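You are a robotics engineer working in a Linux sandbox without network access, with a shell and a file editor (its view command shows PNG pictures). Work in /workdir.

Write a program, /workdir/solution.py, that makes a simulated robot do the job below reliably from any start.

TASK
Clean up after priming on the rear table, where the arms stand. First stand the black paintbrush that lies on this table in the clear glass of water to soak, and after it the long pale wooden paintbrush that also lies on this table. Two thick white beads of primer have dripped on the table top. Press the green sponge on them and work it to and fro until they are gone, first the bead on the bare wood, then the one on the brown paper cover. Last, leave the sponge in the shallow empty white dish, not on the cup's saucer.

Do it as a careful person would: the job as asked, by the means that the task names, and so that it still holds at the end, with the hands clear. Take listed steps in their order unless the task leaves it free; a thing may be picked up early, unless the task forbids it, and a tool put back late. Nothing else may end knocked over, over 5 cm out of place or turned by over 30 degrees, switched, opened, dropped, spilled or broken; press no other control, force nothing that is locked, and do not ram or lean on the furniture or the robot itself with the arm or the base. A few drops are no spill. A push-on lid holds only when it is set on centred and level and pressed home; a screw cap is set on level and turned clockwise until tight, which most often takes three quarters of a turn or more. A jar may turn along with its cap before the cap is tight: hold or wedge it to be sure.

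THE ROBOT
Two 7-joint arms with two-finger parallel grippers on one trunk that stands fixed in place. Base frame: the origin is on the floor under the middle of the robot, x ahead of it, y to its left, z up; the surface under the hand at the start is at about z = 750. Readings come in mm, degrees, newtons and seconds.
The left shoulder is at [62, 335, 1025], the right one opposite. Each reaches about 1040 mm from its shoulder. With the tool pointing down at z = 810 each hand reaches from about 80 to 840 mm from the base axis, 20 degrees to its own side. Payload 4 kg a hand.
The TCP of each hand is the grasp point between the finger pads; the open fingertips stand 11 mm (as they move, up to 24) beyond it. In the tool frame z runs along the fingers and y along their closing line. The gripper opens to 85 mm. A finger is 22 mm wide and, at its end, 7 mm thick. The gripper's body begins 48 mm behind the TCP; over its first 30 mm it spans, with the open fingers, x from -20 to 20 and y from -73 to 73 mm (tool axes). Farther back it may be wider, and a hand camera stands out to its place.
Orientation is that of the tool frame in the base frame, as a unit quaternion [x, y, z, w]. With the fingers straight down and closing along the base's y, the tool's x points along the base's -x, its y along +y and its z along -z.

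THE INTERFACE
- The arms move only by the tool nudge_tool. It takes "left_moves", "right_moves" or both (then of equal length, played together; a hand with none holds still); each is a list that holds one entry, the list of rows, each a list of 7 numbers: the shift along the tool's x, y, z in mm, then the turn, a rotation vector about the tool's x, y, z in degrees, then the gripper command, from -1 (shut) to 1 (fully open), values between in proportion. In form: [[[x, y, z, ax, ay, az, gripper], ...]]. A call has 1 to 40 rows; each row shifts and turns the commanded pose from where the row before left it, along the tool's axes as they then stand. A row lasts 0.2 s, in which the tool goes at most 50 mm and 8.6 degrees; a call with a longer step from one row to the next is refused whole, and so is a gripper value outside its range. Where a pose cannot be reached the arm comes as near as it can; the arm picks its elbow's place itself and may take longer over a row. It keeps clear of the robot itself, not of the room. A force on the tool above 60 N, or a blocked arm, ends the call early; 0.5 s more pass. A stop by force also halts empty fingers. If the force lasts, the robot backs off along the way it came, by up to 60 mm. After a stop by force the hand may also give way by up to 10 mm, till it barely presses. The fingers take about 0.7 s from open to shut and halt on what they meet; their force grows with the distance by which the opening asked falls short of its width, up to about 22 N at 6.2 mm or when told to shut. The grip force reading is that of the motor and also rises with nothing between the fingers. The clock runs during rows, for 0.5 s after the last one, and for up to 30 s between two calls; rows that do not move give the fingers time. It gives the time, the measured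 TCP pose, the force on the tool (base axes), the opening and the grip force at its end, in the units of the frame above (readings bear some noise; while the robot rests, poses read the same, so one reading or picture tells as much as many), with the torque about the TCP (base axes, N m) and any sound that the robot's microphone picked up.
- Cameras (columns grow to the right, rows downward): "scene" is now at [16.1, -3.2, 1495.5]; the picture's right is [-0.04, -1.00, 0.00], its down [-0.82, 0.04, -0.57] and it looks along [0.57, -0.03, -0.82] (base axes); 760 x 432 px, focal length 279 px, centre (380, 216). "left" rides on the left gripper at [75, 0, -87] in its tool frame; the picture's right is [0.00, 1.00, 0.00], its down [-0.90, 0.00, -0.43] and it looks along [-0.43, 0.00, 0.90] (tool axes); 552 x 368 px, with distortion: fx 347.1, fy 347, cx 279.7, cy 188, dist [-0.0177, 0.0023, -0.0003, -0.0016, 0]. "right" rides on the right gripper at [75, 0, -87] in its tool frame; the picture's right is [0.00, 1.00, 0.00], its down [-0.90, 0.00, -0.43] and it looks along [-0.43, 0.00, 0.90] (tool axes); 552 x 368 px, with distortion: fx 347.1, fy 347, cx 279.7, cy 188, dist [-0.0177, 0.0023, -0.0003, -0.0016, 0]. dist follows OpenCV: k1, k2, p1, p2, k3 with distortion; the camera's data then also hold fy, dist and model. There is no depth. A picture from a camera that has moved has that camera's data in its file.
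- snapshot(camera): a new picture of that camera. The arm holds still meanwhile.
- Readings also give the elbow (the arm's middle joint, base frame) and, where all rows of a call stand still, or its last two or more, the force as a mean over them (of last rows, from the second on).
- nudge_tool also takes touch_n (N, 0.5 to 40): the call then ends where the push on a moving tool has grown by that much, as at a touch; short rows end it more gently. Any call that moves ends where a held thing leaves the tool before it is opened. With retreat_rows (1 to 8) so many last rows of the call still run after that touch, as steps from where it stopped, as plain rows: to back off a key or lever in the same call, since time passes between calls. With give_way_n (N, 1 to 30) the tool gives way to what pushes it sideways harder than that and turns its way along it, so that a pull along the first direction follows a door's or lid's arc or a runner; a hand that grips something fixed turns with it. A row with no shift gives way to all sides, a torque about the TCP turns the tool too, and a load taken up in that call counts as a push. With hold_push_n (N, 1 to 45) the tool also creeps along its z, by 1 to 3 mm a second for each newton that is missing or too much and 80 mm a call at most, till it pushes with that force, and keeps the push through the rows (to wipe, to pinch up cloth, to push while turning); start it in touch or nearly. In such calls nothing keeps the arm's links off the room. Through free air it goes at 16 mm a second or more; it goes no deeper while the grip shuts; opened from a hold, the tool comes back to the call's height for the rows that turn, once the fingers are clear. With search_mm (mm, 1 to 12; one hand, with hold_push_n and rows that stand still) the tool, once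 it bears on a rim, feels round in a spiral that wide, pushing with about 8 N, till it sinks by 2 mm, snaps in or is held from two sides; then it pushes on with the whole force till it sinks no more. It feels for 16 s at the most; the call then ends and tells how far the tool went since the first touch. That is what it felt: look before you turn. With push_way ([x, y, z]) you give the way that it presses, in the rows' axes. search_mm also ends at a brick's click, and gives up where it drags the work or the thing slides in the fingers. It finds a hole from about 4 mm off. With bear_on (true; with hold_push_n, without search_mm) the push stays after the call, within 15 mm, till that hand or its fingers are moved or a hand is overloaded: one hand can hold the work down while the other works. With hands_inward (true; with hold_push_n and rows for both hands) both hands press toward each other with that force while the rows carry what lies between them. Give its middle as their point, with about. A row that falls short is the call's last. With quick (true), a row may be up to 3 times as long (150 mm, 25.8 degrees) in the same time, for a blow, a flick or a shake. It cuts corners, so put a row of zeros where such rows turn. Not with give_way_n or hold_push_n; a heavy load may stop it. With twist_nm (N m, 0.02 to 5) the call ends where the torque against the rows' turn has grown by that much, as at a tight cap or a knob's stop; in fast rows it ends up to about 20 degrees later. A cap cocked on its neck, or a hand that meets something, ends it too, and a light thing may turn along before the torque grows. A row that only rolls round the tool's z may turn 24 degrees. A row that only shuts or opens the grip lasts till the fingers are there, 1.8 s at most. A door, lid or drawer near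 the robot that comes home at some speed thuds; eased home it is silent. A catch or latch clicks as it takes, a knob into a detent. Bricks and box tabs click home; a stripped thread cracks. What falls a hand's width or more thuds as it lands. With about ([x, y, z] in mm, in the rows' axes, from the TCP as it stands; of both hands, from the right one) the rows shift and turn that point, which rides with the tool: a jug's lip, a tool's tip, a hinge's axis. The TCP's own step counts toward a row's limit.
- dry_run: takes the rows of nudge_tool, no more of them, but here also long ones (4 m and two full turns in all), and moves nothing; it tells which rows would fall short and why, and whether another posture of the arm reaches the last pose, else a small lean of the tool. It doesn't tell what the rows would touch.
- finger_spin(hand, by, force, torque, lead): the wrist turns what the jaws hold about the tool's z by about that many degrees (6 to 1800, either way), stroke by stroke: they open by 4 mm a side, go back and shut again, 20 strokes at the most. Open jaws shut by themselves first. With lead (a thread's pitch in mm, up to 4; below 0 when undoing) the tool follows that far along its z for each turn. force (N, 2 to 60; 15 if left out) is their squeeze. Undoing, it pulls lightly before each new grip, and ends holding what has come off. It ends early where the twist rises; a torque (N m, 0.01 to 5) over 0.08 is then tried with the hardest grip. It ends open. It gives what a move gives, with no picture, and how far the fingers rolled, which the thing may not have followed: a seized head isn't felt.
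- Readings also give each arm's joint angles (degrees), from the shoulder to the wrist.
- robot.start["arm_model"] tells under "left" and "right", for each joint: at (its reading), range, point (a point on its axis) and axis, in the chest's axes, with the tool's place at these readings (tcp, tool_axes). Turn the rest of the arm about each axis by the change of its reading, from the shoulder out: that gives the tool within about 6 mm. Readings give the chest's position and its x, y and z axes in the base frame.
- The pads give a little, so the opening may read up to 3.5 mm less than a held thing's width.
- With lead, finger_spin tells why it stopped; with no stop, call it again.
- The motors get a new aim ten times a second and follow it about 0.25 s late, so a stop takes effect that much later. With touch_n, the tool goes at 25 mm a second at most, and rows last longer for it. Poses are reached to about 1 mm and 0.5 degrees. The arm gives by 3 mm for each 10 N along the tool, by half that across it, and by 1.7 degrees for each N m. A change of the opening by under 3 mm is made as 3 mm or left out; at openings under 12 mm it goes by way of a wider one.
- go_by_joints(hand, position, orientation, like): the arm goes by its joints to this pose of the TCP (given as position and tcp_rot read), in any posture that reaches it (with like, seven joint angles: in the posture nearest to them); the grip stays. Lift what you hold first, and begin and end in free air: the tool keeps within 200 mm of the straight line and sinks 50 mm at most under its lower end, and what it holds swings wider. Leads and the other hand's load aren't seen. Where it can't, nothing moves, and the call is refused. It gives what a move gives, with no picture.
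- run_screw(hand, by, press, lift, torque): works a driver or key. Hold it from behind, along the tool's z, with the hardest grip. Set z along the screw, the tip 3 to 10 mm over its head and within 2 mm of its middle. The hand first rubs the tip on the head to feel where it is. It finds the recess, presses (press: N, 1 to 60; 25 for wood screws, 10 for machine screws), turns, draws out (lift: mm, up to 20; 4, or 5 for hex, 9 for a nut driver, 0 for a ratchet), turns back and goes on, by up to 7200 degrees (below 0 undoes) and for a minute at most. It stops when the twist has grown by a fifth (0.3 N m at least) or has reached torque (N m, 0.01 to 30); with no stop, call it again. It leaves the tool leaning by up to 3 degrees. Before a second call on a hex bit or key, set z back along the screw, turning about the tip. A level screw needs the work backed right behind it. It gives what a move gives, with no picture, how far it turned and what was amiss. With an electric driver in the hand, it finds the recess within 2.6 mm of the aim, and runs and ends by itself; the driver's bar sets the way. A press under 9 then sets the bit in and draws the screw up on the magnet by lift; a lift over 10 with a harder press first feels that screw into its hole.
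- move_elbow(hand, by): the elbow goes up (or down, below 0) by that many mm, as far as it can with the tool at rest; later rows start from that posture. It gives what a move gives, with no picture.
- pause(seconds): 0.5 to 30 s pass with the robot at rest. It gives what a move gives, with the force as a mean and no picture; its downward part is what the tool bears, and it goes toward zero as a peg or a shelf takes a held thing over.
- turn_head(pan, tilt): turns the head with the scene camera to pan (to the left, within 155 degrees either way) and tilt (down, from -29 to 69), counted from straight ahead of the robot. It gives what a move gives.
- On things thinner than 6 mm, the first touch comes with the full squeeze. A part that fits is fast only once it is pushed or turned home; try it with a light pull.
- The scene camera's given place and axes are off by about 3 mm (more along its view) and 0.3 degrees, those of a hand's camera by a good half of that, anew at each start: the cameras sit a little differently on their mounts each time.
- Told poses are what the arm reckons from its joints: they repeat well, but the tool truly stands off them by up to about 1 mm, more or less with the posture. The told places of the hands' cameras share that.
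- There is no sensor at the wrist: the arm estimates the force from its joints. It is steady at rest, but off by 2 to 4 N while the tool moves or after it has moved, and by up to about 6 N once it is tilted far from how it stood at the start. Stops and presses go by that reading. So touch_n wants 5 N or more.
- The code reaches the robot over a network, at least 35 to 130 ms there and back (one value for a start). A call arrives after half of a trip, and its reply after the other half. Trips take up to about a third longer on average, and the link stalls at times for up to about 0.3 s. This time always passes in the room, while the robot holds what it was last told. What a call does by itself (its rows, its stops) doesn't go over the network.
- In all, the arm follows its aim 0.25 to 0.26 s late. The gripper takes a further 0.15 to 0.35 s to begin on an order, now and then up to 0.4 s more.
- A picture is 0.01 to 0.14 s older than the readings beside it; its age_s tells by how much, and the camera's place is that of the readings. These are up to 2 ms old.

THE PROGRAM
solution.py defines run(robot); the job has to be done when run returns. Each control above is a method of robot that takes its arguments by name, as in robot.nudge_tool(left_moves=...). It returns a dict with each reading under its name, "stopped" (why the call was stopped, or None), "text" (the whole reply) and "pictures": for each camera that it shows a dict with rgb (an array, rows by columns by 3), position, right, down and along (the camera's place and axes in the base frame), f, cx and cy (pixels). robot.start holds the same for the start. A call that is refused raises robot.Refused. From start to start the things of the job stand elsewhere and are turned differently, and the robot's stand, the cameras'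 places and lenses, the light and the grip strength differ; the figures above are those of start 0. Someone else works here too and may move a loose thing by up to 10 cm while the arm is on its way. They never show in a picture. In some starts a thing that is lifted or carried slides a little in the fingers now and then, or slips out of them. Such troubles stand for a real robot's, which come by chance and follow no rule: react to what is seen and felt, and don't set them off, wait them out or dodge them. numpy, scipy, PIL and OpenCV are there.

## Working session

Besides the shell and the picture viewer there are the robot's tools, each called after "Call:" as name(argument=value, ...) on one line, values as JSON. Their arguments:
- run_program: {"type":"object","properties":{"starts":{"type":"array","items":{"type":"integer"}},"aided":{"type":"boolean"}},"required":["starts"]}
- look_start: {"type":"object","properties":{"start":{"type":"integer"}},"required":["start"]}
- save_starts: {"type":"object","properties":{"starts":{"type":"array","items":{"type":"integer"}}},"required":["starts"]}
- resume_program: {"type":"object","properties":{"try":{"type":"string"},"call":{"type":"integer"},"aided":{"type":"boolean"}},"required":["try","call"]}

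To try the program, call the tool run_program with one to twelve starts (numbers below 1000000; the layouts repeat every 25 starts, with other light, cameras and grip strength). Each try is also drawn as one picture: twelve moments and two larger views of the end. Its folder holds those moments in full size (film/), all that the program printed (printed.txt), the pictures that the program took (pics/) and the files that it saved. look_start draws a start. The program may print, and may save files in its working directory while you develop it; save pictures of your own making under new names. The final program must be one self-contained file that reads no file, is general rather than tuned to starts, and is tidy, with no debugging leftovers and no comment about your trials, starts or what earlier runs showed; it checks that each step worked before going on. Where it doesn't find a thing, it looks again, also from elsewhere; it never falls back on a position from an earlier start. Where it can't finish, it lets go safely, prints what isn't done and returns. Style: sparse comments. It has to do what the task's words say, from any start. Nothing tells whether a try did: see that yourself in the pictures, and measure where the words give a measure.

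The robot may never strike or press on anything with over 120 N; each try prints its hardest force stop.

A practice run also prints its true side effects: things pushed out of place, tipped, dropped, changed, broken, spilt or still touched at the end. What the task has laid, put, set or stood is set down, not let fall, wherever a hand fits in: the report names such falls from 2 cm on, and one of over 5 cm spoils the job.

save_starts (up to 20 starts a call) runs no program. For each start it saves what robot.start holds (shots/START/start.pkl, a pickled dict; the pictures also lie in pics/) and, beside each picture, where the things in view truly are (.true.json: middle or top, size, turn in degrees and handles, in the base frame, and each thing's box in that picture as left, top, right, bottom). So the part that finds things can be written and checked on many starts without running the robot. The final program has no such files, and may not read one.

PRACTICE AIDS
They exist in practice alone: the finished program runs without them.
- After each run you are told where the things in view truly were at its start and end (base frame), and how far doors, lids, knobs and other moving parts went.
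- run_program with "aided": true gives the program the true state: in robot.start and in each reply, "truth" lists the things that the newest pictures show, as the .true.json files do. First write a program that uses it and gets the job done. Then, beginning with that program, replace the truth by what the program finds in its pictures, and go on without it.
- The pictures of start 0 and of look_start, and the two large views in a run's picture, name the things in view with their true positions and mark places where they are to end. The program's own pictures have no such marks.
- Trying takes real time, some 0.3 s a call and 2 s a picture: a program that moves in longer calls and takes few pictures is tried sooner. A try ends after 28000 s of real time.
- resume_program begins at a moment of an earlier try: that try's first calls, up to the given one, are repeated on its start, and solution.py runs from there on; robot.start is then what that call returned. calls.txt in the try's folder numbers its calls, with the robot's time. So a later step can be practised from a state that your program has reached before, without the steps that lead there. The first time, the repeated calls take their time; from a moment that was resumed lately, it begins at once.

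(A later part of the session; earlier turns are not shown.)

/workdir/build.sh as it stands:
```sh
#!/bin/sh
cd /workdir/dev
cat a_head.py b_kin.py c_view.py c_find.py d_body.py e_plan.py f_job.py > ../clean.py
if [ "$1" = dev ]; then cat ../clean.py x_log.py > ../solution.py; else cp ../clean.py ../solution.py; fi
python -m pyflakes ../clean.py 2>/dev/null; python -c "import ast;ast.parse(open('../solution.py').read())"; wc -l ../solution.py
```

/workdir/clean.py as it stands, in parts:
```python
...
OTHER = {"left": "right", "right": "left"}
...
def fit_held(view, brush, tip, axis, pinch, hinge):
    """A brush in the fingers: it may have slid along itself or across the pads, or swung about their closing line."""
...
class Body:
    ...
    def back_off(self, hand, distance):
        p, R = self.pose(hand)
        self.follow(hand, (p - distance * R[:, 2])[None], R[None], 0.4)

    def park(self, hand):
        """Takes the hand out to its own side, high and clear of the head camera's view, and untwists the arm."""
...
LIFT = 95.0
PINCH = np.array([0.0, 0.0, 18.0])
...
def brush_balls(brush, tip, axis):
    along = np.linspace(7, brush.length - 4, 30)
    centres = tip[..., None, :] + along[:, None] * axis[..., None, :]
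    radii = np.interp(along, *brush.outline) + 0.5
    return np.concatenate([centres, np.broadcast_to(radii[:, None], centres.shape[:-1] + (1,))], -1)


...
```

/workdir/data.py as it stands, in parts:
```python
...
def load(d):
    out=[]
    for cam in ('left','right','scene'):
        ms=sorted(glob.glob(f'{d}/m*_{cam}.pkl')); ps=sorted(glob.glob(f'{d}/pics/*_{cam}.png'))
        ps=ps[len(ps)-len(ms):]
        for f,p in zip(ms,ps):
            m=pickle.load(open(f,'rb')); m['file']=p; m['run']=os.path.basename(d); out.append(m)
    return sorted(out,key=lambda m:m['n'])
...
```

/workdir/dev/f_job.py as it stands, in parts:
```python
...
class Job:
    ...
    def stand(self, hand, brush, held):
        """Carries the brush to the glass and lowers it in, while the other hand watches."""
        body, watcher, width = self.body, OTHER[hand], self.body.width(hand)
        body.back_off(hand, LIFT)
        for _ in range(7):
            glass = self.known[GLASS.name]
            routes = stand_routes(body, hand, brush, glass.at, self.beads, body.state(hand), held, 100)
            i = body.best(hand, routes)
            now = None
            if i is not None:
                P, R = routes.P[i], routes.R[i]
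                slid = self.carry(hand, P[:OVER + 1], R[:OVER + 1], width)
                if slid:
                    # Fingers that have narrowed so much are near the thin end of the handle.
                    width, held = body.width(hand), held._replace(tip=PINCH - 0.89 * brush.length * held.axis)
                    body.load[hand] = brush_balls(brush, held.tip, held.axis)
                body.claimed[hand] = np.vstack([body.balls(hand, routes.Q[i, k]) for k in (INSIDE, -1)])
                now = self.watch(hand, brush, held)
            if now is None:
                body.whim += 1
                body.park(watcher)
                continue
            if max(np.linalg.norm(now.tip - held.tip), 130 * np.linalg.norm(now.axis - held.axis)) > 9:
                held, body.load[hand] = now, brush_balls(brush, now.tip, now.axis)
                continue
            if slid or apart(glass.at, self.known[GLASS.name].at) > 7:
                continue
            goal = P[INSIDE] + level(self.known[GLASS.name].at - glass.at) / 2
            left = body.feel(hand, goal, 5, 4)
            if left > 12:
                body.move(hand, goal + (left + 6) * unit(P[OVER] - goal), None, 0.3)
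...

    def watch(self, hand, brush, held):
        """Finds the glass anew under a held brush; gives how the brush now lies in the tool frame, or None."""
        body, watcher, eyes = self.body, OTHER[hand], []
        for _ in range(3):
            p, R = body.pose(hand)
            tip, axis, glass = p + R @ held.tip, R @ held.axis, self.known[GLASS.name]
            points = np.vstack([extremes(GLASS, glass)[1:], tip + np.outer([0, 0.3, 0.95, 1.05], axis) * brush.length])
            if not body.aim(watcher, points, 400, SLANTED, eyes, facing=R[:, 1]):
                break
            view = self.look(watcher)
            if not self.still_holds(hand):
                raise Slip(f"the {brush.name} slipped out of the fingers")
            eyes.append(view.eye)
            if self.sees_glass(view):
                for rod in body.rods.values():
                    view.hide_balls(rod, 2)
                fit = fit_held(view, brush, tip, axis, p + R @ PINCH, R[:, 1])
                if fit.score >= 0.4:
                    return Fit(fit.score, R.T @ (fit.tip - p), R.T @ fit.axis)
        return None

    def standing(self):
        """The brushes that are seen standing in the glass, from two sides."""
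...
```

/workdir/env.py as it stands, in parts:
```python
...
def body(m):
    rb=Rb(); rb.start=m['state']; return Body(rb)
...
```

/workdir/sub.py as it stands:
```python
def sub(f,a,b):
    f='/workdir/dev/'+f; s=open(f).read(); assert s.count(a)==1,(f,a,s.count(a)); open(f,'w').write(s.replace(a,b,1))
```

```bash
cd /workdir; cat dev/a_head.py dev/c_view.py; grep -n "def fit_held" -A48 dev/c_find.py; cat dev/e_plan.py; cat dev/x_inject2.py
```

```text
"""Stand two paintbrushes in the water glass, wipe up two beads of primer, leave the sponge in the dish."""
from collections import namedtuple
from contextlib import suppress
from functools import partial
from itertools import product

import cv2
import numpy as np
from scipy.spatial.transform import Rotation

HANDS = ("left", "right")
OTHER = {"left": "right", "right": "left"}
SIDE = {"left": 1.0, "right": -1.0}
UP = np.array([0.0, 0.0, 1.0])

# Lengths are in mm, angles in degrees.
TABLE = 750.0
GLASS_RIM, GLASS_FLOOR, GLASS_RADIUS = TABLE + 92, TABLE + 9, 38.5
SPONGE_SIZE = np.array([92.0, 64.0, 31.0])
DISH_RIM, DISH_SEAT, DISH_RADIUS = TABLE + 15, TABLE + 11, 55.0
ROLL_TOP, ROLL_RADIUS = TABLE + 225, 55.0
CAMERA_AT = np.array([75.0, 0.0, -87.0])
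CAMERA_AXES = np.array([[0.0, 1.0, 0.0], [-0.903, 0.0, -0.43], [-0.43, 0.0, 0.903]])
NO_BALLS = np.zeros((0, 4))


class Trouble(Exception):
    """A step did not work."""


class Slip(Trouble):
    """What a hand held has left it."""


class OutOfSight(Trouble):
    """No hand can bring its camera to a place."""


def unit(v):
    v = np.asarray(v, float)
    return v / np.maximum(np.linalg.norm(v, axis=-1, keepdims=True), 1e-9)


def heading(degrees):
    a = np.radians(degrees)
    return np.stack([np.cos(a), np.sin(a), np.zeros_like(a)], -1)


def turned(axis, degrees):
    v = np.asarray(axis, float) * np.radians(degrees)[..., None]
    return Rotation.from_rotvec(v.reshape(-1, 3)).as_matrix().reshape(v.shape + (3,))


def rotvec(R):
    return Rotation.from_matrix(R.reshape(-1, 3, 3)).as_rotvec().reshape(R.shape[:-1])


def flip(R):
    return np.swapaxes(R, -1, -2)


def apply(R, v):
    return (R @ np.asarray(v, float)[..., None])[..., 0]


def frame(x, z):
    x, z = np.broadcast_arrays(x, unit(z))
    y = unit(np.cross(z, x))
    return np.stack([np.cross(y, z), y, z], -1)


def at_height(p, z):
    return np.array([p[0], p[1], z], float)


def level(v):
    return v * [1, 1, 0]


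def apart(p, q):
    return np.linalg.norm(level(p - q), axis=-1)


def cheapest(cost, count):
    return np.argsort(cost)[:min(count, np.isfinite(cost).sum())]


def grid(*values):
    return np.array(list(product(*values)), float).T


def finger_reach(opening):
    return np.interp(opening, [17, 30, 43, 60, 85], [24.2, 23.6, 22.1, 18.9, 11.0])



# ---------------------------------------------------------------- pictures

class View:
    """One picture in log colours; what is hidden reads as nan."""

    def __init__(self, picture):
        self.eye = np.array(picture["position"], float)
        self.axes = np.array([picture["right"], picture["down"], picture["along"]], float)
        self.f = np.array([picture["f"], picture.get("fy", picture["f"])])
        self.centre = np.array([picture["cx"], picture["cy"]]) - 0.5
        self.dist = picture.get("dist", np.zeros(5))
        self.image = np.log(picture["rgb"].astype(np.float32) + 8)

    def hide(self, shapes):
        mask = np.zeros(self.image.shape[:2], np.uint8)
        for corners in shapes:
            cv2.fillConvexPoly(mask, cv2.convexHull(self.project(corners).astype(np.int32)), 1)
        self.image[mask > 0] = np.nan

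    def hide_balls(self, balls, margin=0.0):
        balls = balls[(balls[:, :3] - self.eye) @ self.axes[2] > balls[:, 3] + 10]
        facing = frame(self.axes[0] + 0.1 * self.axes[1], balls[:, :3] - self.eye)
        rings = heading(np.arange(0, 360, 30)) @ flip(facing)
        self.hide(balls[:, None, :3] + (balls[:, None, 3:] + margin) * rings)

    def hide_fingers(self, opening):
        w, tip = opening / 2 - 2, finger_reach(opening) + 3
        parts = [((w, w + 11), (tip, tip - 42)), ((w, w + 20), (tip - 22, tip - 48)),
                 ((w, w + 42), (tip - 44, -50)), ((0, 75), (-46, -60))]
        boxes = [grid((-14, 14), side * np.array(y), z).T for y, z in parts for side in (1, -1)]
        self.hide(self.eye + (np.array(boxes) - CAMERA_AT) @ CAMERA_AXES.T @ self.axes)

    def hide_sponge(self):
        """Hides what is green, and tells its share of the picture."""
        green = is_green(cv2.blur(self.image, (3, 3))).astype(np.uint8)
        green = cv2.morphologyEx(green, cv2.MORPH_OPEN, np.ones((7, 7)))
        self.image[cv2.dilate(green, np.ones((9, 9))) > 0] = np.nan
        return green.mean()

    def project(self, points):
        local = (points - self.eye) @ self.axes.T
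        x, y = np.moveaxis(np.clip(local[..., :2] / np.maximum(local[..., 2:], 1), -3, 3), -1, 0)
        k1, k2, p1, p2, _ = self.dist
        r2 = x * x + y * y
        gain = 1 + k1 * r2 + k2 * r2 * r2
        bent = [x * gain + 2 * p1 * x * y + p2 * (r2 + 2 * x * x), y * gain + 2 * p2 * x * y + p1 * (r2 + 2 * y * y)]
        return np.stack(bent, -1) * self.f + self.centre

    def grain(self, point):
        """Size of a pixel at that point."""
        return (point - self.eye) @ self.axes[2] / self.f[0]

    def sample(self, points):
        pixels = self.project(points).astype(np.float32).reshape(-1, points.shape[-2], 2)
        colours = cv2.remap(self.image, pixels, None, cv2.INTER_LINEAR, borderValue=(np.nan,) * 3)
        return colours.reshape(points.shape)

    def plan(self, middle, half, step):
        """Points of a level square around middle, and their colours."""
        ticks = np.arange(-half, half + step / 2, step)
        points = middle + np.stack(np.meshgrid(ticks, ticks, [0], indexing="ij"), -1)[:, :, 0]
        return points, self.sample(points)
110:def fit_held(view, brush, tip, axis, pinch, hinge):
111-    """A brush in the fingers: it may have slid along itself or across the pads, or swung about their closing line."""
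112-    def pose(slide, shift, turn):
113-        R = turned(hinge, turn)
114-        moved = tip - pinch + slide[:, None] * axis + shift[:, None] * np.cross(hinge, axis)
115-        return pinch + apply(R, moved), apply(R, axis)
116-
117-    def score(*values):
118-        return brush_score(view, brush, *pose(*values), lying=False) - (values[0] / 55) ** 2
119-
120-    kept, best = climb(score, [0, 0, 0], (4, 3, 1.5), 3)
121-    for shifts, turns in ((range(-8, 9, 2), range(-36, 37)), (range(-16, 17, 2), np.arange(-105, 106, 1.5))):
122-        trials = grid(range(-18, 19, 6), shifts, turns)
123-        moved, other = climb(score, trials[:, np.argmax(score(*trials))], (5, 2, 1), 3)
124-        if moved > max(kept + 0.08, 0.47):
125-            kept, best = moved, other
126-        if kept > 0.47:
127-            break
128-    return Fit(kept, *(v[0] for v in pose(*best[:, None])))
129-
130-
131-def fit_standing(views, brush, glass):
132-    """A brush that leans on the rim of the glass with its tip on the bottom."""
133-    def pose(azimuth, aside, foot):
134-        out, across = heading(azimuth), heading(azimuth + 90)
135-        tip = at_height(glass, GLASS_FLOOR + 1) - foot[:, None] * out + aside[:, None] * across
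136-        lip = np.sqrt(31 ** 2 - np.minimum(np.abs(aside), 30) ** 2)
137-        return tip, unit((foot + lip)[:, None] * out + (GLASS_RIM - GLASS_FLOOR) * UP)
138-
139-    def score(view, *values):
140-        tip, axis = pose(*values)
141-        broadside = np.linalg.norm(np.cross(axis, unit(tip + 180 * axis - view.eye)), axis=-1)
142-        return brush_score(view, brush, tip, axis, lying=False, first=90, unseen=0) * np.minimum(broadside / 0.4, 1)
143-
144-    def agreed(scores):
145-        return (np.mean(scores, 0) + np.min(scores, 0)) / 2
146-
147-    trials = grid(np.arange(0, 360, 3), np.arange(-18, 19, 3), (12, 20, 28))
148-    rough = trials[:, np.argmax(agreed([score(view, *trials) for view in views]))]
149-    scores, values = zip(*(climb(partial(score, view), rough, (3, 4, 5), 3) for view in views))
150-    return Fit(agreed(scores), *(v[0] for v in pose(*np.mean(values, 0)[:, None])))
151-
152-
153-def find_brushes(brush, view, middle, half):
154-    points, colours = view.plan(at_height(middle, TABLE + 5.5), half, 2.0)
155-    cue = -brightness(colours) if brush.dark else whiteness(colours)
156-    cue = np.nan_to_num(cue - surround(cue, 21))
157-    cue = cv2.GaussianBlur(cue, (0, 0), 2) - 0.8 * np.maximum(cv2.GaussianBlur(cue, (0, 0), 9), 0)
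158-    seeds = points[tuple(peaks(np.where(in_reach(points), cue, 0), 15, 60).T)]


# ---------------------------------------------------------------- grasps and places

LIFT = 95.0
PINCH = np.array([0.0, 0.0, 18.0])
FIRM_ROLL = 10
SPONGE_GRIP = 38.0
GRIP_HEIGHT, WIPE_HEIGHT = 11.0, 5.0
OVER, INSIDE = 17, 20
STROKES = np.array([(1, 0), (-1, 0), (1, 0), (-1, 0), (-1, 1), (1, 1), (-1, 1), (1, 1), (1, -1), (-1, -1), (1, -1),
                    (-1, -1), (-0.7, 1), (0, -1), (0.7, 1), (0.7, -1), (0, 0)]) * [24.0, 17.0]


def brush_balls(brush, tip, axis):
    along = np.linspace(7, brush.length - 4, 30)
    centres = tip[..., None, :] + along[:, None] * axis[..., None, :]
    radii = np.interp(along, *brush.outline) + 0.5
    return np.concatenate([centres, np.broadcast_to(radii[:, None], centres.shape[:-1] + (1,))], -1)


def sponge_balls(found):
    ahead, aside = grid((-28, 0, 28), (-14, 14))
    centres = found.at + ahead[:, None] * found.axis + aside[:, None] * np.cross(UP, found.axis) + 13 * UP
    return np.column_stack([centres, np.full(len(centres), 20.0)])


def down_to(p, hover):
    """Stops from p + hover down to p."""
    return p[:, None] + np.linspace(1, 0, 4)[:, None] * np.reshape(hover, (-1, 1, 3))


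def brush_grasps(brush, found, most_roll):
    """Tool poses that pinch a lying brush with the fingertips at the table, and a price for each."""
    share, pitch, roll, way = grid((0.58, 0.66, 0.74), range(-24, 25, 12), range(-most_roll, most_roll + 1, 5), (1, -1))
    R = turned(found.axis, roll) @ turned(np.cross(UP, found.axis), pitch) @ frame(way[:, None] * found.axis, -UP)
    half = np.interp(share * brush.length, *brush.outline)
    spot = at_height(found.at, TABLE) + (share[:, None] - 0.5) * brush.length * found.axis + half[:, None] * UP
    corner = 11 * np.abs(R[:, 2, 0]) + (half + 7) * np.abs(R[:, 2, 1])
    back = finger_reach(0) + (half - corner) / R[:, 2, 2]
    price = (pitch / 14) ** 2 + (roll / 6) ** 2 + np.abs(roll) / 10 + (share - 0.58) * 5
    return spot - back[:, None] * R[..., 2], R, price


def sponge_grasps(found):
    """Tool poses that take the sponge across its width, leaning so that the hand reaches far, and their prices."""
    pitch, way = grid((-15, -25, -5, 10), (1, -1))
    R = frame(way[:, None] * found.axis, -UP)
    R = turned(R[..., 1], pitch) @ R
    tips = found.at + (GRIP_HEIGHT + 11 * np.abs(R[:, 2, :1])) * UP
    return tips - finger_reach(SPONGE_GRIP) * R[..., 2], R, ((pitch + 15) / 8) ** 2


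def brush_stands(body, brush, glass):
    """Ways to lean a brush in the glass: where its tip starts and ends, its axis, and a price for each."""
    azimuth, aside = grid(range(0, 360, 15), (0, -10, 10, -16, 16) if body.rods else (0,))
    out, across = heading(azimuth), heading(azimuth + 90)
    foot, lip = np.sqrt(21 ** 2 - aside ** 2), np.sqrt(28 ** 2 - aside ** 2)
    end = at_height(glass, GLASS_FLOOR + 4) - foot[:, None] * out + aside[:, None] * across
    depth = GLASS_RIM - end[0, 2]
    axis = unit((foot + lip)[:, None] * out + depth * UP)
    begin = end + (foot[:, None] * out + depth * UP) * (depth + 32) / depth
    price = np.abs(aside) / 16
    for balls in body.rods.values():
        own = brush_balls(brush, np.linspace(begin, end, 9, axis=1), axis[:, None])
        price += np.clip(1 - gap_to_balls(own[..., :3], own[..., 3], balls).min(1) / 5, 0, None) * 1.5
    return begin, end, axis, price


def stand_routes(body, hand, brush, glass, beads, start, held, count):
    """Routes from the state start for a brush that is held so in the tool frame, leaning away from the beads.
    At step OVER it is over the glass and at INSIDE in it; then the hand draws back."""
    _, p, R = start
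    begin, end, lean, price = brush_stands(body, brush, glass)
    for bead in beads:
        price = price + 4 * np.clip(1 - apart(end + 200 * lean, bead.find.at) / 230, 0, 1)
    stand, spin = grid(range(len(end)), range(-105, 106, 15))
    stand = stand.astype(int)
    goal = turned(lean[stand], spin) @ frame(-UP, lean[stand]) @ frame(UP, held.axis).T
    over, down = begin[stand] - apply(goal, held.tip), end[stand] - apply(goal, held.tip)
    palm = hand_balls(45)
    room = body.gap(down[:, None] + palm[:, :3] @ flip(goal), palm[:, 3])
    price = price[stand] + 1.2 * (spin / 90) ** 2
    rough = price + 3 * np.clip(1 - room / 45, 0, 1) ** 2 + 0.4 * np.linalg.norm(rotvec(R.T @ goal), axis=1)
    stretch = np.array([body.arms[hand].stretch(over, goal), body.arms[hand].stretch(down, goal)])
    rough += np.clip(stretch.max(0) - 690, 0, None) / 30 + np.clip(380 - stretch.min(0), 0, None) / 60
    rough[(stretch.max(0) > 731) | (room < 5) | (goal[:, 2, 2] > 0.1)] = np.inf
    if not np.isfinite(rough).any():
        return Routes(np.array([np.inf]), None, None, None, None)
    i, long_way, arch = grid(cheapest(rough, count), (0, 1), (15, 110))
    i = i.astype(int)
    P, RR = joined(sweep(p, R, over[i], goal[i], OVER + 1, long_way > 0, arch),
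                   sweep(over[i], goal[i], down[i], goal[i], INSIDE - OVER),
                   sweep(down[i], goal[i], down[i] - 65 * goal[i, :, 2], goal[i], 2))
    cost, Q = body.rate(hand, start, P, RR, OVER + 1, 35, brush_balls(brush, held.tip, held.axis))
    return Routes(cost + price[i] + arch / 300, P, RR, Q, i)

# ======== emulated slide (development only)
_lied = set(); _odd = {}
_bg = brush_grasps
def brush_grasps(brush, found, most_roll):
    if not _odd.get('on'): return _bg(brush, found, most_roll)
    share, pitch, roll, way = grid((_odd['share'],), _odd['pitch'], (-5, 0, 5), (1, -1))
    R = turned(found.axis, roll) @ turned(np.cross(UP, found.axis), pitch) @ frame(way[:, None] * found.axis, -UP)
    half = np.interp(share * brush.length, *brush.outline)
    spot = at_height(found.at, TABLE) + (share[:, None] - 0.5) * brush.length * found.axis + half[:, None] * UP
    corner = 11 * np.abs(R[:, 2, 0]) + (half + 7) * np.abs(R[:, 2, 1])
    back = finger_reach(0) + (half - corner) / R[:, 2, 2]
    return spot - back[:, None] * R[..., 2], R, -np.abs(pitch) / 5 + 10 + np.abs(roll) / 5
_pick = Job.pick
def _lying_pick(self, hand, brush, found, most_roll, for_glass=False):
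    _odd.update(on=for_glass and brush.name not in _lied, share=0.92 if brush.dark else 0.86, pitch=(15, 30, 40))
    held = _pick(self, hand, brush, found, most_roll, for_glass=for_glass)
    if held and _odd['on']:
        _lied.add(brush.name)
        way = np.sign(held.tip[0])
        print(' real', held, self.body.width(hand))
        held = Fit(1.0, np.array([way * (143 if brush.dark else 158), 0, 20]), np.array([-way, 0, 0.0]))
        self.body.load[hand] = brush_balls(brush, held.tip, held.axis)
        self.body.now = dict(self.body.now, **{hand + '_opening': 11.0 if brush.dark else 12.8})
    return held
Job.pick = _lying_pick
Job.wipe = lambda self, which: None
Job.put_away = lambda self: None
```

```bash
cd /workdir; cat dev/d_body.py; cat dev/x_log.py; cat verify.py; ls runs
```

```text
# ---------------------------------------------------------------- moving

Routes = namedtuple("Routes", "cost P R Q goal")
WAY_STEPS = 16
ORDINARY = [-50, 15, 0, 75, 0, 90, 0]


class Body:
    """The robot's arms, and what they have to keep clear of."""

    def __init__(self, robot):
        self.robot = robot
        self.now = robot.start
        self.arms = {hand: Arm(robot.start, hand) for hand in HANDS}
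        self.opening = {hand: 85.0 for hand in HANDS}
        self.load = {hand: NO_BALLS for hand in HANDS}
        self.claimed = {hand: NO_BALLS for hand in HANDS}
        self.posts = {"mast": (np.zeros(3), 60.0, 1600.0)}
        self.rods = {}
        self.dice, self.whim = np.random.default_rng(0), 0.0

    def pose(self, hand):
        return np.array(self.now[hand + "_position"]), Rotation.from_quat(self.now[hand + "_tcp_rot"]).as_matrix()

    def joints(self, hand):
        return np.array(self.now[hand + "_joint angles"])

    def width(self, hand):
        return self.now[hand + "_opening"]

    def balls(self, hand, q=None):
        centres, radii = self.arms[hand].balls(self.joints(hand) if q is None else q, self.width(hand))
        return np.vstack([np.column_stack([centres, radii]), [*(self.arms[hand].shoulder - 90 * UP), 60]])

    def room_of(self, hand):
        """Balls of an arm, of what it holds and of the room that it is about to need."""
        p, R = self.pose(hand)
        load = self.load[hand][::2]
        return np.vstack([self.balls(hand), np.column_stack([p + load[:, :3] @ R.T, load[:, 3]]), self.claimed[hand]])

    def gap(self, centres, radii):
        gaps = [gap_to_post(centres, radii, *post) for post in self.posts.values()]
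        return np.min(gaps + [gap_to_balls(centres, radii, balls) for balls in self.rods.values()], 0)

    def state(self, hand):
        return self.joints(hand), *self.pose(hand)

    def rate(self, hand, start, P, R, close, opening=None, load=None):
        """Cost and postures of each path from a state. From the step close on, fingers and load may near the work."""
        arm, (q, p, rot) = self.arms[hand], start
        P, R = joined((np.tile(p, (len(P), 1, 1)), np.tile(rot, (len(P), 1, 1, 1))), (P, R))
        Q, miss = arm.track(q, P, R)
        cost = np.where(miss < 1.5, arm.strain(Q[:, 1:]), np.inf)
        live = np.flatnonzero(miss < 1.5)
        if not len(live):
            return cost, Q[:, 1:]
        steps = np.arange(-1, P.shape[1] - 1)
        excused = 1e3 * (steps >= close)
        centres, radii = arm.balls(Q[live], opening or max(self.width(hand), self.opening[hand]))
        height = centres[..., 2] - radii - TABLE
        other = self.room_of(OTHER[hand])
        checks = [(self.gap(centres, radii), 4, 45),
                  (gap_to_balls(centres, radii, other), 35, 90),
                  (height[..., 6:].min(-1), 32, 66),
                  (height.min(-1) + excused, 64, 85)]
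        load = self.load[hand] if load is None else load
        if len(load):
            centres, radii = P[live, :, None] + load[:, :3] @ flip(R[live]), load[:, 3]
            checks += [(self.gap(centres, radii) + excused, 8, 25),
                       (gap_to_balls(centres, radii, other), 35, 70),
                       ((centres[..., 2] - radii).min(-1) - TABLE + excused, 64, 85)]
        for gap, least, ample in checks:
            # A path may begin closer than is allowed, if it gets no worse.
            least = np.where(steps < WAY_STEPS // 4, np.minimum(least, gap[:, :1] - 2), least)
            cost[live] += np.where((gap < least).any(1), np.inf, 3 * np.clip(1 - gap[:, 1:].min(1) / ample, 0, 1) ** 2)
        return cost, Q[:, 1:]

    def rows(self, hand, P, R):
        p, rot = self.pose(hand)
        P, R = np.vstack([p, P]), np.concatenate([rot[None], R])
        shifts = apply(flip(R[:-1]), np.diff(P, axis=0))
        turns = np.degrees(rotvec(flip(R[:-1]) @ R[1:]))
        return np.column_stack([shifts, turns, np.full(len(shifts), self.opening[hand] / 42.5 - 1)])

    def best(self, hand, routes):
        """Index of a cheap route that the robot agrees it can follow, or None; whim varies the choice on a retry."""
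        for i in cheapest(routes.cost + self.whim * self.dice.random(len(routes.cost)), 12):
            try:
                reply = self.robot.dry_run(**{hand + "_moves": [self.rows(hand, routes.P[i], routes.R[i]).tolist()]})
            except self.robot.Refused:
                continue
            if "short" not in reply["text"]:
                return i
        return None

    def send(self, hand, rows, **options):
        """Plays rows; tells whether they were stopped."""
        for part in np.array_split(rows, -(-len(rows) // 40)):
            try:
                self.now = self.robot.nudge_tool(**{hand + "_moves": [part.tolist()]}, **options)
            except self.robot.Refused as refusal:
                raise Trouble(f"a move was refused: {refusal}") from None
            if self.now["stopped"]:
                if "left the tool" in self.now["stopped"]:
                    raise Slip("what was held slipped out of the fingers")
                return True
        return False

    def follow(self, hand, P, R, pace=1.0):
        """Goes through the poses, easing in and out; tells whether it was stopped."""
        p, rot = self.pose(hand)
        P, R = np.vstack([p, P]), np.concatenate([rot[None], R])
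        turns = rotvec(flip(R[:-1]) @ R[1:])
        effort = np.maximum(np.linalg.norm(np.diff(P, axis=0), axis=1) / 44, np.linalg.norm(turns, axis=1) / 0.13)
        clock = np.concatenate([[0], np.cumsum(effort / pace + 1e-6)])
        n = int(clock[-1]) + 3
        speed = np.minimum(np.minimum(np.arange(1, n + 1), np.arange(n, 0, -1)), 2)
        t = np.cumsum(speed) / speed.sum() * clock[-1]
        k = np.clip(np.searchsorted(clock, t) - 1, 0, len(effort) - 1)
        share = ((t - clock[k]) / np.diff(clock)[k])[:, None]
        P, R = P[k] + share * (P[k + 1] - P[k]), R[k] @ Rotation.from_rotvec(share * turns[k]).as_matrix()
        return self.send(hand, self.rows(hand, P, R))

    def go(self, hand, P, R, pace=1.0):
        """Follows a path to its end."""
        if self.follow(hand, P, R, pace):
            raise Trouble(f"the {hand} arm was stopped: {self.now['stopped']}")
        p, rot = self.pose(hand)
        if np.linalg.norm(p - P[-1]) > 12 or np.linalg.norm(rotvec(rot.T @ R[-1])) > 0.08:
            raise Trouble(f"the {hand} arm fell short of its goal")

    def move(self, hand, points, R=None, pace=1.0):
        P = np.atleast_2d(points)
        self.go(hand, P, np.tile(self.pose(hand)[1] if R is None else R, (len(P), 1, 1)), pace)

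    def feel(self, hand, goal, force=5.0, step=1.0):
        """Creeps toward goal until a touch; gives the distance that is left."""
        p, R = self.pose(hand)
        n = max(1, round(np.linalg.norm(goal - p) / step))
        self.send(hand, self.rows(hand, np.linspace(p, goal, n + 1)[1:], np.tile(R, (n, 1, 1))), touch_n=force)
        return np.linalg.norm(goal - self.pose(hand)[0])

    def fingers(self, hand, opening):
        self.opening[hand] = min(opening, 85)
        self.send(hand, np.tile([0, 0, 0, 0, 0, 0, self.opening[hand] / 42.5 - 1], (3, 1)))

    def routes(self, hand, stops, R, price, few, opening=None, arches=(0, 90)):
        """Ways to the first stop of a few goals, and on through their other stops, which are close to the work."""
        goal, long_way, arch = grid(few, (0, 1), arches)
        goal, stops = goal.astype(int), stops.reshape(len(R), -1, 3)
        onward = stops[goal, 1:], np.repeat(R[goal, None], stops.shape[1] - 1, 1)
        P, RR = joined(sweep(*self.pose(hand), stops[goal, 0], R[goal], WAY_STEPS, long_way > 0, arch), onward)
        cost, Q = self.rate(hand, self.state(hand), P, RR, WAY_STEPS, opening)
        return Routes(cost + arch / 300 + price[goal], P, RR, Q, goal)

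    def travel(self, hand, stops, R, price, opening=None):
        """Goes to the first stop of the best goal and gives its index, or None if none can be reached."""
        order = cheapest(price + self.whim * self.dice.random(len(price)), 400)
        low, high = (0, 90), (170, 250)
        for few, arches in ((order[:30], low), (order[30:160], low), (order[:30], high), (order[160:], low)):
            if len(few):
                routes = self.routes(hand, stops, R, price, few, opening, arches)
                i = self.best(hand, routes)
                if i is not None:
                    self.opening[hand] = opening or self.opening[hand]
                    self.go(hand, routes.P[i, :WAY_STEPS], routes.R[i, :WAY_STEPS], 0.8 if len(self.load[hand]) else 1)
                    return routes.goal[i]
        return None

    def back_off(self, hand, distance):
        p, R = self.pose(hand)
        self.follow(hand, (p - distance * R[:, 2])[None], R[None], 0.4)

    def park(self, hand):
        """Takes the hand out to its own side, high and clear of the head camera's view, and untwists the arm."""
        spot = np.array([270, 660 * SIDE[hand], 1160])
        if apart(self.pose(hand)[0], spot) < 10 and self.pose(hand)[0][2] > spot[2] - 10:
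            return
        R = frame(heading(SIDE[hand] * np.arange(-30, 151, 30)), -UP)
        if self.travel(hand, np.tile(spot, (len(R), 1)), R, np.abs(np.arange(-90, 91, 30)) / 90, 85) is None:
            self.rise(hand)
        elif abs(self.joints(hand)[2]) < 60:
            return
        self.unwind(hand, spot, R[3])

    def rise(self, hand):
        here, rot = self.pose(hand)
        inward = unit(level(self.arms[hand].shoulder - here))
        back, aside, z = grid((0, 90, 180, 270), (-120, 0, 120), (1100, 1170, 1240))
        spots = level(here) + np.column_stack([back, aside, z]) @ [inward, np.cross(UP, inward), UP]
        if self.travel(hand, spots, np.tile(rot, (len(z), 1, 1)), (1240 - z) / 35) is None and here[2] < 1100:
            self.follow(hand, (here + (1100 - here[2]) * (UP + 0.3 * inward))[None], rot[None])

    def unwind(self, hand, p, R):
        """Goes by the joints to about this pose, in an ordinary posture."""
        for goal, posture in product((p + 60 * UP, p + [130, -200 * SIDE[hand], 60]), ({"like": ORDINARY}, {})):
            try:
                self.now = self.robot.go_by_joints(hand=hand, position=goal.tolist(),
                                                   orientation=Rotation.from_matrix(R).as_quat().tolist(), **posture)
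                return
            except self.robot.Refused:
                continue
        raise Trouble(f"the {hand} arm found no way back")

    def aim(self, hand, points, distance, slants, avoid=(), facing=None):
        """Brings the hand's camera to see the points, past its load, from elsewhere than the eyes to avoid and if
        it can from along facing; tells whether it got there."""
        target, loaded = (points.min(0) + points.max(0)) / 2, len(self.load[hand]) > 0
        trials = grid(slants, range(0, 360, 30), range(0, 360, 30), (1, 1.25, 1.5), (-0.55, 0.55) if loaded else (0,))
        slant, azimuth, roll, far, aside = trials[:, (trials[0] > 0) | (trials[1] == 0)]
        back = apply(turned(heading(azimuth), slant), UP)
        sight = np.column_stack([aside, np.full(len(aside), -0.13), np.ones(len(aside))]) @ CAMERA_AXES
        R = frame(heading(roll), -back) @ flip(frame([1, 0, 0], sight))
        eye = target + back * distance * far[:, None]
        p = eye - apply(R, CAMERA_AT)
        x, y, z = np.moveaxis((points - eye[:, None]) @ R @ CAMERA_AXES.T, -1, 0)
        u, v = np.abs(x / z), y / z
        free = (u > 0.35) & (v < 0.2) if loaded else (v < 0.14) | (u < 0.3) & (v < 0.45)
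        cost = (slant / 35) ** 2 + 2 * (far - 1) + 8 * (1 - (free & (u < 0.76) & (v > -0.49)).mean(1))
        cost += 0.4 * np.linalg.norm(rotvec(self.pose(hand)[1].T @ R), axis=1) + 2 * (1 + R[:, 2, 2])
        other = self.room_of(OTHER[hand])
        for balls, weight in [(other, 10)] + [(balls, 4) for balls in self.rods.values()]:
            cost += weight * np.clip(1 - gap_to_lines(points, eye[:, None], balls) / 15, 0, 1).mean(1)
        for earlier in avoid:
            cost += 6 * np.clip(1 - np.linalg.norm(eye - earlier, axis=1) / (0.5 * distance), 0, 1)
        if facing is not None:
            cost += 5 * (1 - np.abs(back @ facing))
        palm = hand_balls(85)
        centres = p[:, None] + palm[:, :3] @ flip(R)
        room = np.minimum(self.gap(centres, palm[:, 3]), gap_to_balls(centres, palm[:, 3], other) - 35)
        cost += 3 * np.clip(1 - room / 50, 0, 1) ** 2
        cost[(self.arms[hand].stretch(p, R) > 715) | (room < 5)] = np.inf
        return self.travel(hand, p, R, cost, None if loaded else 85) is not None


# ======== development only
import pickle as _pk, inspect as _in
import builtins as _b
_LOG = None
def print(*a, **k):
    global _LOG
    if _LOG is None: _LOG = open('log.txt', 'w')
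    _b.print(*a, file=_LOG, flush=True)
    if not str(a[0]).lstrip().startswith(('#', 'rub')) or 'MOVED' in str(a[0]) and 'let_go' not in str(a[-1]): _b.print(*(['#%d' % _L.n] if _L and str(a[0])[0] != ' ' else []), *a, flush=True)
np.set_printoptions(precision=1, suppress=True, linewidth=220)
class Logged:
    def __init__(self, robot):
        self._r = robot; self.Refused = robot.Refused; self.n = 0; self.job = None
        self.start = dict(robot.start); self.state = robot.start; self.truth = {}
        self._keep(robot.start, 'start')
    def _keep(self, r, tag):
        for t in r.get('truth', []):
            old = self.truth.get(t['name'])
            if old and t['name'] not in ('glass pebble', 'code card') and tag[:3] != 'rub' and 'centre' in t and np.linalg.norm(np.subtract(t['centre'], old['centre'])) > 6 and max(t['centre'][2], old['centre'][2]) - t.get('size', [0,0,31])[2] / 2 < 757:
                print(f'  #{self.n} MOVED', t['name'], old['centre'], '->', t['centre'], old.get('yaw'), t.get('yaw'), tag)
            self.truth[t['name']] = t
        if 'left_position' in r: self.state = r
        for cam, pic in r.get('pictures', {}).items():
            st = {k: v for k, v in self.state.items() if k not in ('pictures', 'truth')}
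            st['arm_model'] = self.start.get('arm_model')
            d = dict(pic); d.pop('rgb')
            j = self.job
            extra = {} if j is None else dict(holds={h: tuple(v) for h, v in j.holds.items()}, load=dict(j.body.load), rods={k: v.copy() for k, v in j.body.rods.items()}, known={k: tuple(v) for k, v in j.known.items()})
            _pk.dump({'cam': cam, 'pic': d, 'state': st, 'truth': r.get('truth'), 'tag': tag, 'n': self.n, **extra}, open(f'm{self.n:03d}_{cam}.pkl', 'wb'))
    def __getattr__(self, name):
        def call(**kw):
            self.n += 1
            f = _in.currentframe().f_back; names = []
            while f:
                if f.f_code.co_name in vars(Job) and f.f_code.co_name not in ('look', 'view_of', 'view_at', 'locate'):
                    th = f.f_locals.get('thing') or f.f_locals.get('brush')
                    names.append(f.f_code.co_name + (':' + th.name.split()[0] if th else ''))
                f = f.f_back
            tag = ' '.join(names[:2])
            r = getattr(self._r, name)(**kw)
            self._keep(r, tag)
            if name == 'dry_run':
                if 'short' in r['text']: print(f'  #{self.n} dry [{tag}]:', r['text'][:130].replace('\n', ' '))
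            elif r.get('stopped') and 'as much as was asked' not in r['stopped']: print(f'  #{self.n} stopped [{tag}]:', r['stopped'][:160])
            if tag.startswith('rub') and name == 'nudge_tool' and len(kw['right_moves'][0] if 'right_moves' in kw else []) > 25: print('   rub z', r['right_position'][2] - self.job.holds['right'].offset[2] - 750 + GRIP_HEIGHT, r['right_ft_force'])
            if name == 'go_by_joints': print(f'  #{self.n} go_by_joints')
            if 'sound' in r['text'] or 'heard' in r['text']: print(f'  #{self.n}', [l for l in r['text'].split('\n') if 'sound' in l or 'heard' in l])
            return r
        return call
_NAMES = {'black brush': 'flat paintbrush', 'pale brush': 'bristle paintbrush', 'glass': 'brush water glass', 'sponge': 'sponge', 'dish': 'drip dish'}
_L = None
def _show(x):
    if isinstance(x, (Find, Fit)): return f'({x.score:.2f} {x[1]} {np.degrees(np.arctan2(-x.axis[1], -x.axis[0])):.0f}/{np.degrees(np.arcsin(x.axis[2])):.0f})'
    if isinstance(x, tuple) and len(x) == 2 and isinstance(x[1], View): return _show(x[0])
    return str(x)
def _true(name):
    t = _L.truth.get(_NAMES.get(name))
    return '' if not t else f"true {t['centre']} {t.get('yaw')} {t.get('foot_top_z', t.get('top_z'))}"
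def _wrap(owner, name, text):
    f = owner[name] if isinstance(owner, dict) else getattr(owner, name)
    def g(*a, **k):
        r = f(*a, **k)
        s = text(r, *a, **k)
        if s: print(f"#{_L.n} t={_L.state['time']:.0f} {name}", s, flush=True)
        return r
    if isinstance(owner, dict): owner[name] = g
    else: setattr(owner, name, g)
def _mid(fit, brush): return fit.tip + fit.axis * brush.length / 2
_wrap(Job, 'confirm', lambda r, s, thing, guess, *a: f'{thing.name} guess {_show(guess)} -> {_show(r)} {_true(thing.name)}')
_wrap(Job, 'survey', lambda r, s, thorough=False: f"{thorough} roll {s.body.posts.get('roll', [None])[0]}")
_wrap(Job, 'pick', lambda r, s, hand, brush, found, roll, **k: f'{hand} {roll} {k} ' + ('none' if r is None else f'z {s.body.pose(hand)[1][:, 2] * 100} y {s.body.pose(hand)[1][2, 1] * 100:.0f} fit {r.score:.2f} tip {r.tip} w {s.body.width(hand)} {_true(brush.name)}'))
_wrap(globals(), 'fit_held', lambda r, view, brush, tip, axis, pinch, hinge: f'{r.score:.2f} dtip {r.tip - tip} mid {_mid(r, brush)} {_show(r)} nominal {tip + axis * brush.length / 2} side {abs(unit(view.eye - pinch) @ hinge):.2f} w {[_L.job.body.width(h) for h in _L.job.holds]} {_true(brush.name)}')
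_wrap(globals(), 'fit_standing', lambda r, views, brush, glass: f'{brush.name} mid {_mid(r, brush)} {_show(r)} {_true(brush.name)}')
_wrap(globals(), 'strongest', lambda r, finds: _in.stack()[2].function in ('watch', 'stand', 'sponge_hand', 'put_away') and f'[{_in.stack()[2].function}] {_show(r)} ' + ' '.join(_true(n) for n in (['glass'] if _in.stack()[2].function in ('watch', 'stand') else ['sponge', 'dish'])))
_wrap(Body, 'feel', lambda r, s, hand, *a: f"[{_in.stack()[2].function}] left {r:.1f} F {s.now[hand + '_ft_force']} {'touch' if s.now['stopped'] else ''}")
def _marks(r, view, middle):
    j = _L.job
    for b, zone in j.beads:
        if apart(b.at, middle) < 1:
            im = np.clip(np.nan_to_num(np.exp(view.sample(r[0])) - 8), 0, 255).astype(np.uint8)[..., ::-1].copy()
            m = im.copy(); m[r[1]] = (255, 0, 0); m[r[1] & zone] = (0, 0, 255); m[ring_round(zone, 0, 1)] = (0, 255, 0)
            cv2.imwrite(f'marks{_L.n:03d}.png', np.hstack([im[::-1, ::-1], m[::-1, ::-1]]))
            t = _L.truth.get('sponge'); h = next(iter(j.holds), None); s = ''
            if t and h: p, R = j.body.pose(h); s = f"sponge in tool {(np.array(t['centre']) - p) @ R} w {j.body.width(h)} g {j.body.now[h + '_grip_force']}"
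            return f'left {(r[1] & zone).sum()} seen {r[2][zone].mean():.2f} {s}'
_wrap(globals(), 'white_marks', _marks)
_wrap(globals(), 'fit_lying', lambda r, view, brush, middle, axis, spans, **k: _in.stack()[3].function == 'check_pinch' and f'pinch{spans[0]} {_show(r)} along {(r.at - middle) @ axis:.0f} dist {np.linalg.norm(view.eye - middle):.0f}')
_wrap(Body, 'aim', lambda r, s, hand, *a, **k: '' if r else f'{hand} NO POSE')
_wrap(globals(), 'yellowness', lambda r, view, middle: f'{middle} {r:.3f}')
_init = Job.__init__
def _new_init(self, robot): _init(self, robot); robot.job = self
Job.__init__ = _new_init
_run = run
def run(robot):
    global _L
    _L = Logged(robot)
    _run(_L)
    print('time', _L.state['time'], 'calls', _L.n)
_travel = Body.travel
def _logged_travel(self, hand, stops, R, price, opening=None):
    n0 = _L.n
    keep = dict(now={k: v for k, v in self.now.items() if k not in ('pictures', 'truth')}, arm_model=_L.start['arm_model'], opening=dict(self.opening), load=dict(self.load), claimed=dict(self.claimed), posts=dict(self.posts), rods=dict(self.rods), whim=self.whim, args=(hand, stops, R, price, opening), who=_in.stack()[1].function)
    k = _travel(self, hand, stops, R, price, opening)
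    if k is None:
        print(f'#{_L.n} NO ROUTE', hand, keep['who'], 'dry runs', _L.n - n0, 'goals', np.isfinite(price).sum(), 'q', self.joints(hand))
        _pk.dump(keep, open(f'route{_L.n:03d}.pk', 'wb'))
    return k
Body.travel = _logged_travel
# wiped places of unaided runs: before (first near picture) and after (last clear picture)
from env import *
import glob,warnings,json; warnings.simplefilter('ignore')
def views(d):
    for f in sorted(glob.glob(d+'/pics/*.png')):
        p=json.load(open(f[:-4]+'.json')); p['rgb']=cv2.imread(f)[...,::-1].copy()
        yield os.path.basename(f)[:-4],p
ims=[]
for d in sorted(g for a in sys.argv[1:] for g in glob.glob(a)):
    V=[(n,p) for n,p in views(d) if not n.startswith('000')]
    hand=[(n,p) for n,p in V if 'scene' not in n]
    beads=[]
    for n,p in hand[:6]:
        v=View(p); t=(TABLE-v.eye[2])/v.axes[2][2]
        for f in find_beads(v,v.eye+t*v.axes[2],150):
            if f.score>0.7 and all(apart(f.at,b[0])>90 for b in beads) and len(beads)<2: beads.append((f.at,v))
    for b,v0 in beads:
        best=None
        for n,p in hand:
            v=View(p); share=v.hide_sponge()
            if share<0.08: continue
            v.hide_fingers(39)
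            pts,c=v.plan(b,45,2)
            if np.isfinite(c[...,0]).mean()>0.93 and np.linalg.norm(v.eye-b)<520 and unit(b-v.eye)@v.axes[2]>0.78 and (best is None or np.linalg.norm(v.eye-b)<440 or True): best=(n,v)
        row=[show(v0.plan(b,80,0.8)[1])]
        if best:
            p,c=best[1].plan(b,80,0.8); c2=cv2.GaussianBlur(c,(0,0),1); w=c2[...,2]-c2[...,1]
            row+=[show(c),gray(w-surround(w,61),-0.08,0.12)]
        else: row+=[row[0]*0]*2
        im=np.hstack(row); cv2.putText(im,f"{os.path.basename(d)} {best and best[0]} {b[:2].round()}",(3,16),0,0.55,(255,0,255),2); ims.append(im)
mont(ims,'view/a.png',4 if len(ims)>12 else 2,0.72)
002_start0
003_start0
004_start5
005_start11
005_start4
005_start8
006_start0
007_start10
007_start2
007_start4
007_start8
007_start9
008_start1
008_start10
008_start11
008_start12
008_start13
008_start14
008_start3
008_start4
008_start5
008_start6
008_start7
008_start9
009_start25
009_start26
009_start27
009_start28
009_start29
009_start30
009_start31
009_start32
009_start33
009_start34
009_start35
009_start36
010_start37
010_start38
010_start39
010_start50
010_start52
010_start54
011_start51
011_start53
011_start55
011_start56
011_start57
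011_start58
011_start59
011_start60
011_start61
011_start62
011_start63
011_start64
012_start15
012_start16
012_start17
012_start18
012_start19
012_start20
012_start21
012_start22
012_start23
012_start24
013_start17
013_start18
013_start20
014_start40
014_start41
014_start42
014_start43
014_start44
014_start45
014_start46
014_start47
014_start48
014_start49
014_start68
014_start70
015_start75
015_start76
015_start77
015_start78
015_start79
015_start80
015_start81
015_start82
015_start83
015_start84
015_start85
015_start86
016_start86
017_start86
018_start86
019_start86
020_start86
021_start86
022_start86
023_start0
023_start1
023_start11
023_start13
023_start2
023_start3
023_start6
023_start7
024_start0
024_start1
024_start3
024_start5
024_start7
024_start9
```

```bash
cd /workdir; cat > /tmp/e.py <<'E'
from sub import sub
sub('f_job.py', '''        body, watcher, width = self.body, OTHER[hand], self.body.width(hand)
        body.back_off(hand, LIFT)
''', '''        body, watcher, width, before = self.body, OTHER[hand], self.body.width(hand), None
        body.back_off(hand, LIFT)
''')
sub('f_job.py', '''                    # Fingers that have narrowed so much are near the thin end of the handle.
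                    width, held = body.width(hand), held._replace(tip=PINCH - 0.89 * brush.length * held.axis)
                    body.load[hand] = brush_balls(brush, held.tip, held.axis)
''', '''                    # Fingers that have narrowed so much are most likely near the thin end of the handle.
                    width, before = body.width(hand), before or held
                    held = held._replace(tip=PINCH - 0.89 * brush.length * held.axis)
                    body.load[hand] = brush_balls(brush, held.tip, held.axis)
''')
sub('f_job.py', '''                now = self.watch(hand, brush, held)
            if now is None:
                body.whim += 1
                body.park(watcher)
                continue
''', '''                now = self.watch(hand, brush, held, before)
            if now is None:
                body.whim += 1
                body.park(watcher)
                continue
            before = None
''')
sub('f_job.py', '''    def watch(self, hand, brush, held):
        """Finds the glass anew under a held brush; gives how the brush now lies in the tool frame, or None."""
''', '''    def watch(self, hand, brush, held, before):
        """Finds the glass anew under a held brush; gives how the brush now lies in the tool frame, or None.
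        If the brush is only thought to have slid, before is how it was held till then."""
''')
sub('f_job.py', '''                fit = fit_held(view, brush, tip, axis, p + R @ PINCH, R[:, 1])
                if fit.score >= 0.4:
''', '''                fit = fit_held(view, brush, tip, axis, p + R @ PINCH, R[:, 1])
                if before:
                    unmoved = fit_held(view, brush, p + R @ before.tip, R @ before.axis, p + R @ PINCH, R[:, 1])
                    fit = unmoved if unmoved.score > fit.score + 0.02 else fit
                if fit.score >= 0.4:
''')
E
python /tmp/e.py; ./build.sh dev; cat dev/x_inject2.py >> solution.py; awk 'length>120' clean.py
```

```text
1608 ../solution.py
```

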